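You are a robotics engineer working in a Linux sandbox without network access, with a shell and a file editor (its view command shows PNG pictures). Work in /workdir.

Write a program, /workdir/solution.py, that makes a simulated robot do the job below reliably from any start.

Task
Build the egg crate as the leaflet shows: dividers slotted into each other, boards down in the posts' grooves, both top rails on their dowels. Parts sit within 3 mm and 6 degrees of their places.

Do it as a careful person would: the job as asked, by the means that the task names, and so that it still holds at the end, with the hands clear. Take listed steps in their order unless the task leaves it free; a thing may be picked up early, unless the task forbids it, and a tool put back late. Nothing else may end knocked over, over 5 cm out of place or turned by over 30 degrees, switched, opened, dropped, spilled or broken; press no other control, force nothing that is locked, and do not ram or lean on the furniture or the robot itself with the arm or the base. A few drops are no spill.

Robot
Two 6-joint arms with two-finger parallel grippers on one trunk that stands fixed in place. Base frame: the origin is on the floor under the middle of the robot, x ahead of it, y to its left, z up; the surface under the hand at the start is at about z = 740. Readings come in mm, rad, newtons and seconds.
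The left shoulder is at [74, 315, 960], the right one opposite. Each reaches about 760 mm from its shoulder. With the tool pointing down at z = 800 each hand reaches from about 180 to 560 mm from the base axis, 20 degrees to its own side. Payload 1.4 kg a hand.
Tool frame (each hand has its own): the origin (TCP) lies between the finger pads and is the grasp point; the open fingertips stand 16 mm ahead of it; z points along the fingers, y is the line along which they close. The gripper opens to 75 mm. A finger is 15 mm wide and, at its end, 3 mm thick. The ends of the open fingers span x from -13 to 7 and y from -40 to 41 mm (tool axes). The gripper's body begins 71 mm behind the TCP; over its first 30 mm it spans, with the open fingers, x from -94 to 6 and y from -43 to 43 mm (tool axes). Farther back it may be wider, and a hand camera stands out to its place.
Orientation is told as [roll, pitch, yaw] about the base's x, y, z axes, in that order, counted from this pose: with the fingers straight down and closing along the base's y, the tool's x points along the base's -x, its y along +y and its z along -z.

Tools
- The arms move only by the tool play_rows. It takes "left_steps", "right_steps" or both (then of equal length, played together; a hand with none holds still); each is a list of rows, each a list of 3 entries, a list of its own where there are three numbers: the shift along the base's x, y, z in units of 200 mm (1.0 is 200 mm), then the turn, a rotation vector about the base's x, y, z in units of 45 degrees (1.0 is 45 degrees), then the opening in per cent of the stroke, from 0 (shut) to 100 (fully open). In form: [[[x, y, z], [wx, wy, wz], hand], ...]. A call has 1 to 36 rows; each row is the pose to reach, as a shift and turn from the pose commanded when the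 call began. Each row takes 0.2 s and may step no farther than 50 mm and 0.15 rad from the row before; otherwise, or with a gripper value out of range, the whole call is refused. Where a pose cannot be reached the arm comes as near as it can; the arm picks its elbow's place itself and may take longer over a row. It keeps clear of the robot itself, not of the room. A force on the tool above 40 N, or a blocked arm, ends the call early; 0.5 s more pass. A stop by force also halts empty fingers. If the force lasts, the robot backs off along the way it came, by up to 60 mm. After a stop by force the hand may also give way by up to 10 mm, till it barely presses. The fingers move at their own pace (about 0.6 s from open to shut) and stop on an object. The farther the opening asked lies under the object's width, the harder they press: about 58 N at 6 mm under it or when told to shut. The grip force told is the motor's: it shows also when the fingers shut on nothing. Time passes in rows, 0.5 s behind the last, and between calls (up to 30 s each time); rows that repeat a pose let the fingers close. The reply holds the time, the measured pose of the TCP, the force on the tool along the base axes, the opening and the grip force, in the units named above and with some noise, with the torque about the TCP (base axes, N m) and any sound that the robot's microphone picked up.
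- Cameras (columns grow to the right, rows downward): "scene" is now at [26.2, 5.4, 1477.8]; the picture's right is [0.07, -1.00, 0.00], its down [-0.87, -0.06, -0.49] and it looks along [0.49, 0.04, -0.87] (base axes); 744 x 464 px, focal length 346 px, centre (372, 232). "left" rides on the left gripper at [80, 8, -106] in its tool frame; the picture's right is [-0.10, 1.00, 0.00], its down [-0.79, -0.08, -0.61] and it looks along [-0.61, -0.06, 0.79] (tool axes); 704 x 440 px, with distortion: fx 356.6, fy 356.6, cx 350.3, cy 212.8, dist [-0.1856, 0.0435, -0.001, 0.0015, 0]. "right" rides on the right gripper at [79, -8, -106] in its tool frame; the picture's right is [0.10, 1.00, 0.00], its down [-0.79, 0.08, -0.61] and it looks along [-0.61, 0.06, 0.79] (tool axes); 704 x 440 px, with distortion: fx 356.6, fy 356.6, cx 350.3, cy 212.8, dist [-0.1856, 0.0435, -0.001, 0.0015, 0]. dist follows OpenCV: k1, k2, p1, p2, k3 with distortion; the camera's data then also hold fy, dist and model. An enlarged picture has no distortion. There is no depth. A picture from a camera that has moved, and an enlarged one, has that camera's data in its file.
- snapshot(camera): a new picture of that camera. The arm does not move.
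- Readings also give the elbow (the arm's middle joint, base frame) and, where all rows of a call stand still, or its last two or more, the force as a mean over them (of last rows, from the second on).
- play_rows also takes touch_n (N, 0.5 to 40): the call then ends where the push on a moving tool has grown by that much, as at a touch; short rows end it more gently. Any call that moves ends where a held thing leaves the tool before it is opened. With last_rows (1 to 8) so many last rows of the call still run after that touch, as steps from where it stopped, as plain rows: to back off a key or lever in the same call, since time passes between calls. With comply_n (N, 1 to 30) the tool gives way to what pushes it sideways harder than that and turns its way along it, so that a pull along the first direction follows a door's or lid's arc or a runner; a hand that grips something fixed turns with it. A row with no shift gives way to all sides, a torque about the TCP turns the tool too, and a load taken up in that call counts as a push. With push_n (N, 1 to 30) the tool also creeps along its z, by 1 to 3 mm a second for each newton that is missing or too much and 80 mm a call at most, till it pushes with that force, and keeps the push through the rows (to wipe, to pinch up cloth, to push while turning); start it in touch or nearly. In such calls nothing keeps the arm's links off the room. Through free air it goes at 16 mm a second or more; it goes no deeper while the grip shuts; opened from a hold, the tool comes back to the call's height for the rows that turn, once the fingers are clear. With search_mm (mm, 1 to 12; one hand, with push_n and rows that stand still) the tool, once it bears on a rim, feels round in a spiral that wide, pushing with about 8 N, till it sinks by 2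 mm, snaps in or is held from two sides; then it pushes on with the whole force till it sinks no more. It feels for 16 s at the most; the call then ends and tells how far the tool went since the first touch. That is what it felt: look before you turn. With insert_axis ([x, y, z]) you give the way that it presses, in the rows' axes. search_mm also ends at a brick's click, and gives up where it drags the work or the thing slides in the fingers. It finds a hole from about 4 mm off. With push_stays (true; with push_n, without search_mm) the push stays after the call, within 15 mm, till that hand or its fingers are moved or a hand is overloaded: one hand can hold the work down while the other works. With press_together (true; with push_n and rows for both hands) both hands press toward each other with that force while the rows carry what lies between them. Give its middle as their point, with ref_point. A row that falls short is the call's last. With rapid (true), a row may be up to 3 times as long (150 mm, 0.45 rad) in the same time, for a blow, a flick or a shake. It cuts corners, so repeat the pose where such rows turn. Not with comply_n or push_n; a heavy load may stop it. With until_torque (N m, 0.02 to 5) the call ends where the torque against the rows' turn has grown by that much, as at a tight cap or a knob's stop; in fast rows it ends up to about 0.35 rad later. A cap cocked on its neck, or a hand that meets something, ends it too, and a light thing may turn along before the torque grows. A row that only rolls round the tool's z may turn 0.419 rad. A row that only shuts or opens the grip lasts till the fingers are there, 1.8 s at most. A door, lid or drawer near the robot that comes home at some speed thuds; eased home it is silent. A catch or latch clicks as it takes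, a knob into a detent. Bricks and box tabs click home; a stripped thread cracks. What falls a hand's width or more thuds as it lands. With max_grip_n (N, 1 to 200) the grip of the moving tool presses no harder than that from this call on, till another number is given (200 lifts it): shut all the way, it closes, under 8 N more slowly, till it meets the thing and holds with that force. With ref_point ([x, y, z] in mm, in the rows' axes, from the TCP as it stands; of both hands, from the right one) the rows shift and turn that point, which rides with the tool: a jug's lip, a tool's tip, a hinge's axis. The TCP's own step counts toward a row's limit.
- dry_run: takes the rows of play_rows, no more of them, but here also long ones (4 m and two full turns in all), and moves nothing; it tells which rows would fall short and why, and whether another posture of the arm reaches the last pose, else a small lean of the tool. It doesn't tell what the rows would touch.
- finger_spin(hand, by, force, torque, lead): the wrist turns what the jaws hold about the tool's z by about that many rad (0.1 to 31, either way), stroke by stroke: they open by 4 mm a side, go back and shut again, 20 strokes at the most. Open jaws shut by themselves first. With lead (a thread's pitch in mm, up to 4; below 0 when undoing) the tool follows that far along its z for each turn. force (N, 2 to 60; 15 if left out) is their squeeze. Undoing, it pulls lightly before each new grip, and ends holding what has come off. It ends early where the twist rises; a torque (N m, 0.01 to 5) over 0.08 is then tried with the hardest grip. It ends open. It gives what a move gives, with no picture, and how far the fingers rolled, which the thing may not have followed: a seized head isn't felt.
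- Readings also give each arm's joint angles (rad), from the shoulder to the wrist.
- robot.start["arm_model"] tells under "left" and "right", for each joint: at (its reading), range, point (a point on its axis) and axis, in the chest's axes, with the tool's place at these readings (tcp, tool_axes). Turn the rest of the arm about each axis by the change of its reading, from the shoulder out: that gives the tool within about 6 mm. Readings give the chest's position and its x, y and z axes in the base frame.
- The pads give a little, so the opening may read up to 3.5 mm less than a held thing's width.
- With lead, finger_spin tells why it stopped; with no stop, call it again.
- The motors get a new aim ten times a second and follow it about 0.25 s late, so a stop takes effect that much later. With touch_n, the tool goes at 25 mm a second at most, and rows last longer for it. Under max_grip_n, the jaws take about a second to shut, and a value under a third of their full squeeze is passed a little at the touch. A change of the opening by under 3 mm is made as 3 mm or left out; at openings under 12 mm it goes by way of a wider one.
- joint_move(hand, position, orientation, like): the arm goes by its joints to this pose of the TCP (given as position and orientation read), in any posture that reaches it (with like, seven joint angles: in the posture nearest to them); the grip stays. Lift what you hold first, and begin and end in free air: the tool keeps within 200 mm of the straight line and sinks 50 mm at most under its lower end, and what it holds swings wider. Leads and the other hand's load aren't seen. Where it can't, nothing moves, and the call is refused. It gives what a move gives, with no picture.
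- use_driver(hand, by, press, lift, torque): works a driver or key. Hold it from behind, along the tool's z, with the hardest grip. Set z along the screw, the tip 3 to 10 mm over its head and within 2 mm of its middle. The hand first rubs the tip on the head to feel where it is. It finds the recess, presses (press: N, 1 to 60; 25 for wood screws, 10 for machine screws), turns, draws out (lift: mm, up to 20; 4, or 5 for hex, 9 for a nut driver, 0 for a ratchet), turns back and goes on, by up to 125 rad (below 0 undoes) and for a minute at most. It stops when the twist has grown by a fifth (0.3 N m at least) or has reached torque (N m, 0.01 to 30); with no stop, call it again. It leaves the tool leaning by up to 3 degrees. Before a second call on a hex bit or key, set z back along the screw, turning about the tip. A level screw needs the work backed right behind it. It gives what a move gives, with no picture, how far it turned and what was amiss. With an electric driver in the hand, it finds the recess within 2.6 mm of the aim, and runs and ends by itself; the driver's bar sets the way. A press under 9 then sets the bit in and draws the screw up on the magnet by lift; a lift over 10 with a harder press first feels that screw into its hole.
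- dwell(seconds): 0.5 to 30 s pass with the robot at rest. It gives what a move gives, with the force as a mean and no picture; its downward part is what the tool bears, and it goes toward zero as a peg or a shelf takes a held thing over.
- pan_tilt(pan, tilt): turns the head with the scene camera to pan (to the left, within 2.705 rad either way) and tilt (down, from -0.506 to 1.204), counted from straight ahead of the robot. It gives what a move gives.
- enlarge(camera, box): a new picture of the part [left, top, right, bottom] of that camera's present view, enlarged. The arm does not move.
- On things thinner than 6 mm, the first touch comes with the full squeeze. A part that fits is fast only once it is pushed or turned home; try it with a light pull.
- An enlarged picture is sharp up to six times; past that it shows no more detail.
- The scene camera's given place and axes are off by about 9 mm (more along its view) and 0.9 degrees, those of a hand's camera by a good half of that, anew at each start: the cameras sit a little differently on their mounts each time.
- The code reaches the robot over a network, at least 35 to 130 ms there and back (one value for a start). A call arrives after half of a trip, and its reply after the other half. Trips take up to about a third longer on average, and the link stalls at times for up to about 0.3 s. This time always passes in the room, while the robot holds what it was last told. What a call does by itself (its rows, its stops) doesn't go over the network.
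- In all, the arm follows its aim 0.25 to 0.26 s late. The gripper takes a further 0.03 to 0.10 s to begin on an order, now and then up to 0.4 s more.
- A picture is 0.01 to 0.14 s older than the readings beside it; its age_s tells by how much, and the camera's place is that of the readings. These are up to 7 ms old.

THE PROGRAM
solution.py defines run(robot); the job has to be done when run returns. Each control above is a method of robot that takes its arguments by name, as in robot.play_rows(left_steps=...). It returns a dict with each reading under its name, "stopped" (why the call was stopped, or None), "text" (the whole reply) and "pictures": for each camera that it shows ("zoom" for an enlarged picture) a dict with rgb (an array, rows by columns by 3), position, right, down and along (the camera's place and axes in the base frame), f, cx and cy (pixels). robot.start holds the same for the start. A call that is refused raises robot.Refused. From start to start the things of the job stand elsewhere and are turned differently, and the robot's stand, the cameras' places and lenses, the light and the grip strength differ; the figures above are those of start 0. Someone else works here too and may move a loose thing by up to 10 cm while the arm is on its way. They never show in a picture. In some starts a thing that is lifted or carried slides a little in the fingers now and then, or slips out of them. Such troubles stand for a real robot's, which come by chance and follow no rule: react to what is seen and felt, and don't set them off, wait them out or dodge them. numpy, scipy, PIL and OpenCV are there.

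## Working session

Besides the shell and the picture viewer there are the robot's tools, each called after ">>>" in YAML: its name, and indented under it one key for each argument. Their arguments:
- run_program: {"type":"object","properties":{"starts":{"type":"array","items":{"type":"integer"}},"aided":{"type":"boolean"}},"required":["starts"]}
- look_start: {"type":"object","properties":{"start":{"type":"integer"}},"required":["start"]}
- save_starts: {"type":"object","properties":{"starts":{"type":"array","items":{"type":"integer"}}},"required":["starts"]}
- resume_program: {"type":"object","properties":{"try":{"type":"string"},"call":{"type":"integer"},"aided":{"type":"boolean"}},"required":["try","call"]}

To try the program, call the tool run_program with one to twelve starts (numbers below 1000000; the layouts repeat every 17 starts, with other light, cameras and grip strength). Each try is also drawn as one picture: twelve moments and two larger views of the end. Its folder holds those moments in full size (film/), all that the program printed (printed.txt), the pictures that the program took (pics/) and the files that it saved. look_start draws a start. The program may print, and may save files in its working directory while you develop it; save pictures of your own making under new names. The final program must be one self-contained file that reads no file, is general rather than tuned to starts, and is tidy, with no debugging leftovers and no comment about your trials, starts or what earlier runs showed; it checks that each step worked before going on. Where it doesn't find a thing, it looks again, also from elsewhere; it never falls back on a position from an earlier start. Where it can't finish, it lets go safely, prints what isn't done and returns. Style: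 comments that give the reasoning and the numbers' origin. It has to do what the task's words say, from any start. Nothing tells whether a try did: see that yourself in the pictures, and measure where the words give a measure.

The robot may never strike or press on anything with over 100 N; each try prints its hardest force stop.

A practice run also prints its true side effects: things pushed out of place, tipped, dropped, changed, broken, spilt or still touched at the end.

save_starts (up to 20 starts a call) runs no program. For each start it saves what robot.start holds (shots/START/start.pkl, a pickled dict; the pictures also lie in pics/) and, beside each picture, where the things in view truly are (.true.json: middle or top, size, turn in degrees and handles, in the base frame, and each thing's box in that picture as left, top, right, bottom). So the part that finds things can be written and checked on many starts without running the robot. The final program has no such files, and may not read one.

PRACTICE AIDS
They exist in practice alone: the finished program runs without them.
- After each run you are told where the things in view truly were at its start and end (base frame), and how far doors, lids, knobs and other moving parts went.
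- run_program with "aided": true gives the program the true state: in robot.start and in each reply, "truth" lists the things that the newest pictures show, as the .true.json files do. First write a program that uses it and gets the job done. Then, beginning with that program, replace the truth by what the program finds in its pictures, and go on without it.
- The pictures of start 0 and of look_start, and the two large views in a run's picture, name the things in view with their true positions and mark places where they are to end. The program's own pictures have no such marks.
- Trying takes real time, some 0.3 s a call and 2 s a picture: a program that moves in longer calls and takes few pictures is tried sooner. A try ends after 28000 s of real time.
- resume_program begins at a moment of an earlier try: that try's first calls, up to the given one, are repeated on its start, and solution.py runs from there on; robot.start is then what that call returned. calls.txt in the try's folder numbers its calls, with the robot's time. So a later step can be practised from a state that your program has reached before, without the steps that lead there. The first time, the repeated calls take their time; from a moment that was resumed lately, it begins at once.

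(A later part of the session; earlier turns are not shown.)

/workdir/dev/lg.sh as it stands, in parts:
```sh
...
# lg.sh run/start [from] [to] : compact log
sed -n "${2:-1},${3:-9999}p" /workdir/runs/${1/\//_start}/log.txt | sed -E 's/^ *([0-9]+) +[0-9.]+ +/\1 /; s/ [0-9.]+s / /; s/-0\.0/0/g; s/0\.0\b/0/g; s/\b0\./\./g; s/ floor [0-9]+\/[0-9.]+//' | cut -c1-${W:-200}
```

>>> run_program:
  starts: [118,119,120,121,129,131]

```text
start 118: the program ran to its end; ended at 2522 s after 2329 calls; force stops 0; side effects: none; picture: runs/034_start118/film.png
truly, at the start (base frame, mm): egg crate floor middle [531.0, 50.0, 754.0], turned 138.0 degrees; corner post middle [630.0, 390.0, 790.0], turned 67.0 degrees; corner post middle [607.0, 337.0, 790.0], turned 157.0 degrees; corner post middle [585.0, 283.0, 790.0], turned 67.0 degrees; long divider middle [314.0, 386.0, 773.0], turned -105.0 degrees; long side board middle [388.0, 366.0, 782.0], turned -105.0 degrees; end board middle [572.0, -247.0, 782.0], turned -106.0 degrees; top rail middle [285.0, -231.0, 747.0], turned -95.0 degrees; long divider middle [351.0, 376.0, 773.0], turned -105.0 degrees; long side board middle [425.0, 357.0, 782.0], turned -105.0 degrees; end board middle [608.0, -257.0, 782.0], turned -106.0 degrees; top rail middle [362.0, -296.0, 747.0], turned -104.0 degrees; cross divider middle [462.0, -216.0, 773.0], turned -106.0 degrees; cross divider middle [499.0, -226.0, 773.0], turned -106.0 degrees; cross divider middle [535.0, -236.0, 773.0], turned -106.0 degrees; short slotted stand middle [370.0, 371.0, 751.0], turned -105.0 degrees
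truly, at the end (base frame, mm): egg crate floor middle [359.0, 2.0, 754.0], turned 91.0 degrees; corner post middle [436.0, 109.0, 792.0], turned -179.0 degrees; corner post middle [278.0, 106.0, 792.0], turned -89.0 degrees; corner post middle [440.0, -101.0, 792.0], turned 91.0 degrees; corner post middle [282.0, -105.0, 792.0], turned 1.0 degrees; long divider middle [333.0, 0.0, 783.0], turned 91.0 degrees; long side board middle [438.0, 4.0, 792.0], turned 91.0 degrees; end board middle [361.0, -103.0, 792.0], turned -179.0 degrees; top rail middle [358.0, 107.0, 835.0], turned -179.0 degrees; long divider middle [385.0, 1.0, 783.0], turned 91.0 degrees; long side board middle [280.0, 1.0, 792.0], turned 91.0 degrees; end board middle [356.0, 108.0, 792.0], turned -179.0 degrees; top rail middle [361.0, -103.0, 835.0], turned -179.0 degrees; cross divider middle [359.0, 0.0, 783.0], turned -179.0 degrees; cross divider middle [358.0, 52.0, 783.0], turned -179.0 degrees; cross divider middle [360.0, -52.0, 783.0], turned -179.0 degrees
Trouble: the post is not where it was
Trouble: the post is not where it was
Trouble: the post is not where it was
Trouble: the post is not where it was
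Trouble: the post is not where it was
Trouble: the post is not where it was
Trouble: the post is not where it was
Trouble: the post is not where it was
Trouble: the side board does not go in
The right arm stopped: it would meet the robot
The crate is built.

start 119: the program ran to its end; ended at 1729 s after 1623 calls; force stops 0; side effects: none; picture: runs/034_start119/film.png
truly, at the start (base frame, mm): egg crate floor middle [575.0, 7.0, 754.0], turned -137.0 degrees; corner post middle [660.0, 343.0, 790.0], turned 72.0 degrees; corner post middle [642.0, 288.0, 790.0], turned 162.0 degrees; corner post middle [624.0, 233.0, 790.0], turned 72.0 degrees; long divider middle [355.0, 359.0, 773.0], turned -113.0 degrees; long side board middle [425.0, 330.0, 782.0], turned -113.0 degrees; end board middle [550.0, -244.0, 782.0], turned -81.0 degrees; top rail middle [376.0, -256.0, 747.0], turned -87.0 degrees; long divider middle [390.0, 345.0, 773.0], turned -113.0 degrees; long side board middle [460.0, 315.0, 782.0], turned -113.0 degrees; end board middle [588.0, -238.0, 782.0], turned -81.0 degrees; top rail middle [347.0, 20.0, 747.0], turned -68.0 degrees; cross divider middle [437.0, -262.0, 773.0], turned -81.0 degrees; cross divider middle [475.0, -256.0, 773.0], turned -81.0 degrees; cross divider middle [512.0, -250.0, 773.0], turned -81.0 degrees; short slotted stand middle [408.0, 337.0, 751.0], turned -113.0 degrees
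truly, at the end (base frame, mm): egg crate floor middle [405.0, -16.0, 754.0], turned -92.0 degrees; corner post middle [487.0, 87.0, 792.0], turned 178.0 degrees; corner post middle [329.0, 91.0, 792.0], turned -92.0 degrees; corner post middle [323.0, -119.0, 792.0], turned -2.0 degrees; corner post middle [481.0, -123.0, 792.0], turned 88.0 degrees; long divider middle [379.0, -15.0, 783.0], turned 88.0 degrees; long side board middle [326.0, -14.0, 792.0], turned 89.0 degrees; end board middle [402.0, -120.0, 792.0], turned 179.0 degrees; top rail middle [402.0, -120.0, 835.0], turned 178.0 degrees; long divider middle [431.0, -16.0, 783.0], turned 88.0 degrees; long side board middle [484.0, -18.0, 792.0], turned 89.0 degrees; end board middle [407.0, 89.0, 792.0], turned 178.0 degrees; top rail middle [408.0, 89.0, 835.0], turned 179.0 degrees; cross divider middle [407.0, 37.0, 783.0], turned -2.0 degrees; cross divider middle [405.0, -15.0, 783.0], turned -2.0 degrees; cross divider middle [403.0, -68.0, 783.0], turned -2.0 degrees
The crate is built.

start 120: the program ran to its end; ended at 1561 s after 1510 calls; force stops 0; side effects: none; picture: runs/034_start120/film.png
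truly, at the start (base frame, mm): egg crate floor middle [464.0, 64.0, 754.0], turned -176.0 degrees; corner post middle [661.0, 332.0, 790.0], turned -179.0 degrees; corner post middle [662.0, 274.0, 790.0], turned 91.0 degrees; corner post middle [663.0, 216.0, 790.0], turned -179.0 degrees; corner post middle [664.0, 158.0, 790.0], turned 91.0 degrees; long divider middle [340.0, 406.0, 773.0], turned -99.0 degrees; long side board middle [415.0, 394.0, 782.0], turned -99.0 degrees; end board middle [568.0, -164.0, 782.0], turned -100.0 degrees; top rail middle [275.0, -157.0, 747.0], turned -90.0 degrees; long divider middle [378.0, 400.0, 773.0], turned -99.0 degrees; long side board middle [453.0, 388.0, 782.0], turned -99.0 degrees; end board middle [606.0, -170.0, 782.0], turned -100.0 degrees; top rail middle [343.0, -205.0, 747.0], turned -76.0 degrees; cross divider middle [456.0, -143.0, 773.0], turned -100.0 degrees; cross divider middle [494.0, -150.0, 773.0], turned -100.0 degrees; cross divider middle [531.0, -157.0, 773.0], turned -100.0 degrees
truly, at the end (base frame, mm): egg crate floor middle [372.0, 58.0, 754.0], turned 179.0 degrees; corner post middle [268.0, 139.0, 792.0], turned -91.0 degrees; corner post middle [479.0, 135.0, 792.0], turned 179.0 degrees; corner post middle [476.0, -23.0, 792.0], turned 90.0 degrees; corner post middle [266.0, -20.0, 792.0], turned -1.0 degrees; long divider middle [372.0, 33.0, 783.0], turned 179.0 degrees; long side board middle [370.0, -21.0, 792.0], turned 179.0 degrees; end board middle [267.0, 59.0, 792.0], turned -91.0 degrees; top rail middle [478.0, 56.0, 835.0], turned -91.0 degrees; long divider middle [373.0, 85.0, 783.0], turned 179.0 degrees; long side board middle [373.0, 138.0, 792.0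], turned 179.0 degrees; end board middle [478.0, 56.0, 792.0], turned -91.0 degrees; top rail middle [267.0, 60.0, 835.0], turned -91.0 degrees; cross divider middle [320.0, 59.0, 783.0], turned -91.0 degrees; cross divider middle [373.0, 58.0, 783.0], turned -91.0 degrees; cross divider middle [424.0, 57.0, 783.0], turned -91.0 degrees
The crate is built.

start 121: the program ran to its end; ended at 1427 s after 1352 calls; force stops 0; side effects: none; picture: runs/034_start121/film.png
truly, at the start (base frame, mm): egg crate floor middle [577.0, 64.0, 754.0], turned 3.0 degrees; corner post middle [661.0, 496.0, 790.0], turned 167.0 degrees; corner post middle [648.0, 440.0, 790.0], turned 77.0 degrees; corner post middle [635.0, 383.0, 790.0], turned 167.0 degrees; corner post middle [622.0, 326.0, 790.0], turned 77.0 degrees; long divider middle [395.0, 266.0, 773.0], turned -52.0 degrees; long side board middle [455.0, 313.0, 782.0], turned -52.0 degrees; end board middle [524.0, -189.0, 782.0], turned -57.0 degrees; top rail middle [360.0, 76.0, 747.0], turned 69.0 degrees; long divider middle [425.0, 290.0, 773.0], turned -52.0 degrees; long side board middle [485.0, 336.0, 782.0], turned -52.0 degrees; end board middle [556.0, -168.0, 782.0], turned -57.0 degrees; top rail middle [339.0, -225.0, 747.0], turned 86.0 degrees; cross divider middle [428.0, -250.0, 773.0], turned -57.0 degrees; cross divider middle [460.0, -230.0, 773.0], turned -57.0 degrees; cross divider middle [492.0, -209.0, 773.0], turned -57.0 degrees
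truly, at the end (base frame, mm): egg crate floor middle [441.0, 53.0, 754.0], turned 0.0 degrees; corner post middle [546.0, -25.0, 792.0], turned 91.0 degrees; corner post middle [335.0, 132.0, 792.0], turned -90.0 degrees; corner post middle [545.0, 133.0, 792.0], turned 178.0 degrees; corner post middle [336.0, -27.0, 792.0], turned 0.0 degrees; long divider middle [441.0, 27.0, 783.0], turned 0.0 degrees; long side board middle [440.0, -27.0, 792.0], turned 0.0 degrees; end board middle [545.0, 54.0, 792.0], turned -90.0 degrees; top rail middle [545.0, 54.0, 835.0], turned 90.0 degrees; long divider middle [441.0, 79.0, 783.0], turned 0.0 degrees; long side board middle [439.0, 132.0, 792.0], turned 0.0 degrees; end board middle [335.0, 51.0, 792.0], turned 90.0 degrees; top rail middle [336.0, 52.0, 835.0], turned 90.0 degrees; cross divider middle [389.0, 52.0, 783.0], turned 91.0 degrees; cross divider middle [493.0, 53.0, 783.0], turned 91.0 degrees; cross divider middle [441.0, 52.0, 783.0], turned 90.0 degrees
The crate is built.

start 129: the program ran to its end; ended at 1725 s after 1625 calls; force stops 0; side effects: none; picture: runs/034_start129/film.png
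truly, at the start (base frame, mm): egg crate floor middle [534.0, 45.0, 754.0], turned 96.0 degrees; corner post middle [618.0, 424.0, 790.0], turned -162.0 degrees; corner post middle [636.0, 368.0, 790.0], turned 108.0 degrees; corner post middle [654.0, 313.0, 790.0], turned -162.0 degrees; corner post middle [673.0, 258.0, 790.0], turned 108.0 degrees; long divider middle [325.0, 361.0, 773.0], turned -97.0 degrees; long side board middle [401.0, 352.0, 782.0], turned -97.0 degrees; end board middle [561.0, -245.0, 782.0], turned -93.0 degrees; top rail middle [295.0, -166.0, 747.0], turned -97.0 degrees; long divider middle [363.0, 356.0, 773.0], turned -97.0 degrees; long side board middle [439.0, 347.0, 782.0], turned -97.0 degrees; end board middle [599.0, -247.0, 782.0], turned -93.0 degrees; top rail middle [369.0, -175.0, 747.0], turned -88.0 degrees; cross divider middle [447.0, -240.0, 773.0], turned -93.0 degrees; cross divider middle [485.0, -241.0, 773.0], turned -93.0 degrees; cross divider middle [523.0, -243.0, 773.0], turned -93.0 degrees
truly, at the end (base frame, mm): egg crate floor middle [440.0, 55.0, 754.0], turned 149.0 degrees; corner post middle [489.0, -68.0, 792.0], turned 59.0 degrees; corner post middle [392.0, 177.0, 792.0], turned -122.0 degrees; corner post middle [571.0, 67.0, 792.0], turned 151.0 degrees; corner post middle [309.0, 42.0, 792.0], turned -31.0 degrees; long divider middle [428.0, 32.0, 783.0], turned 149.0 degrees; long side board middle [399.0, -13.0, 792.0], turned 148.0 degrees; end board middle [350.0, 109.0, 792.0], turned -121.0 degrees; top rail middle [350.0, 109.0, 835.0], turned -121.0 degrees; long divider middle [455.0, 77.0, 783.0], turned 149.0 degrees; long side board middle [481.0, 123.0, 792.0],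 turned 148.0 degrees; end board middle [530.0, -1.0, 792.0], turned -121.0 degrees; top rail middle [529.0, 0.0, 835.0], turned -121.0 degrees; cross divider middle [441.0, 54.0, 783.0], turned -122.0 degrees; cross divider middle [396.0, 82.0, 783.0], turned -122.0 degrees; cross divider middle [485.0, 27.0, 783.0], turned -121.0 degrees
The crate is built.

start 131: the program ran to its end; ended at 1843 s after 1670 calls; force stops 0; side effects: none; picture: runs/034_start131/film.png
truly, at the start (base frame, mm): egg crate floor middle [512.0, 48.0, 754.0], turned 159.0 degrees; corner post middle [587.0, 444.0, 790.0], turned -151.0 degrees; corner post middle [615.0, 393.0, 790.0], turned 119.0 degrees; corner post middle [642.0, 342.0, 790.0], turned -151.0 degrees; corner post middle [670.0, 291.0, 790.0], turned 119.0 degrees; long divider middle [343.0, 296.0, 773.0], turned -57.0 degrees; long side board middle [406.0, 338.0, 782.0], turned -57.0 degrees; end board middle [561.0, -184.0, 782.0], turned -78.0 degrees; top rail middle [289.0, -168.0, 747.0], turned -99.0 degrees; long divider middle [374.0, 317.0, 773.0], turned -57.0 degrees; long side board middle [438.0, 359.0, 782.0], turned -57.0 degrees; end board middle [598.0, -176.0, 782.0], turned -78.0 degrees; top rail middle [373.0, -227.0, 747.0], turned -99.0 degrees; cross divider middle [450.0, -209.0, 773.0], turned -78.0 degrees; cross divider middle [487.0, -201.0, 773.0], turned -78.0 degrees; cross divider middle [524.0, -193.0, 773.0], turned -78.0 degrees
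truly, at the end (base frame, mm): egg crate floor middle [411.0, 66.0, 754.0], turned 150.0 degrees; corner post middle [462.0, -55.0, 792.0], turned 60.0 degrees; corner post middle [359.0, 187.0, 792.0], turned -119.0 degrees; corner post middle [541.0, 82.0, 792.0], turned 149.0 degrees; corner post middle [280.0, 50.0, 792.0], turned -30.0 degrees; long divider middle [398.0, 43.0, 783.0], turned -30.0 degrees; long side board middle [371.0, -2.0, 792.0], turned -30.0 degrees; end board middle [320.0, 118.0, 792.0], turned 60.0 degrees; top rail middle [500.0, 13.0, 835.0], turned -120.0 degrees; long divider middle [424.0, 88.0, 783.0], turned -30.0 degrees; long side board middle [450.0, 135.0, 792.0], turned -30.0 degrees; end board middle [501.0, 13.0, 792.0], turned -120.0 degrees; top rail middle [319.0, 118.0, 835.0], turned -120.0 degrees; cross divider middle [411.0, 65.0, 783.0], turned 60.0 degrees; cross divider middle [456.0, 39.0, 783.0], turned 60.0 degrees; cross divider middle [366.0, 92.0, 783.0], turned 60.0 degrees
The right arm stopped: stopped in row 7 (right hand): the held thing left the tool; the commanded pose is now the measured one
Trouble: a part has slipped out of the fingers
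The crate is built.
```

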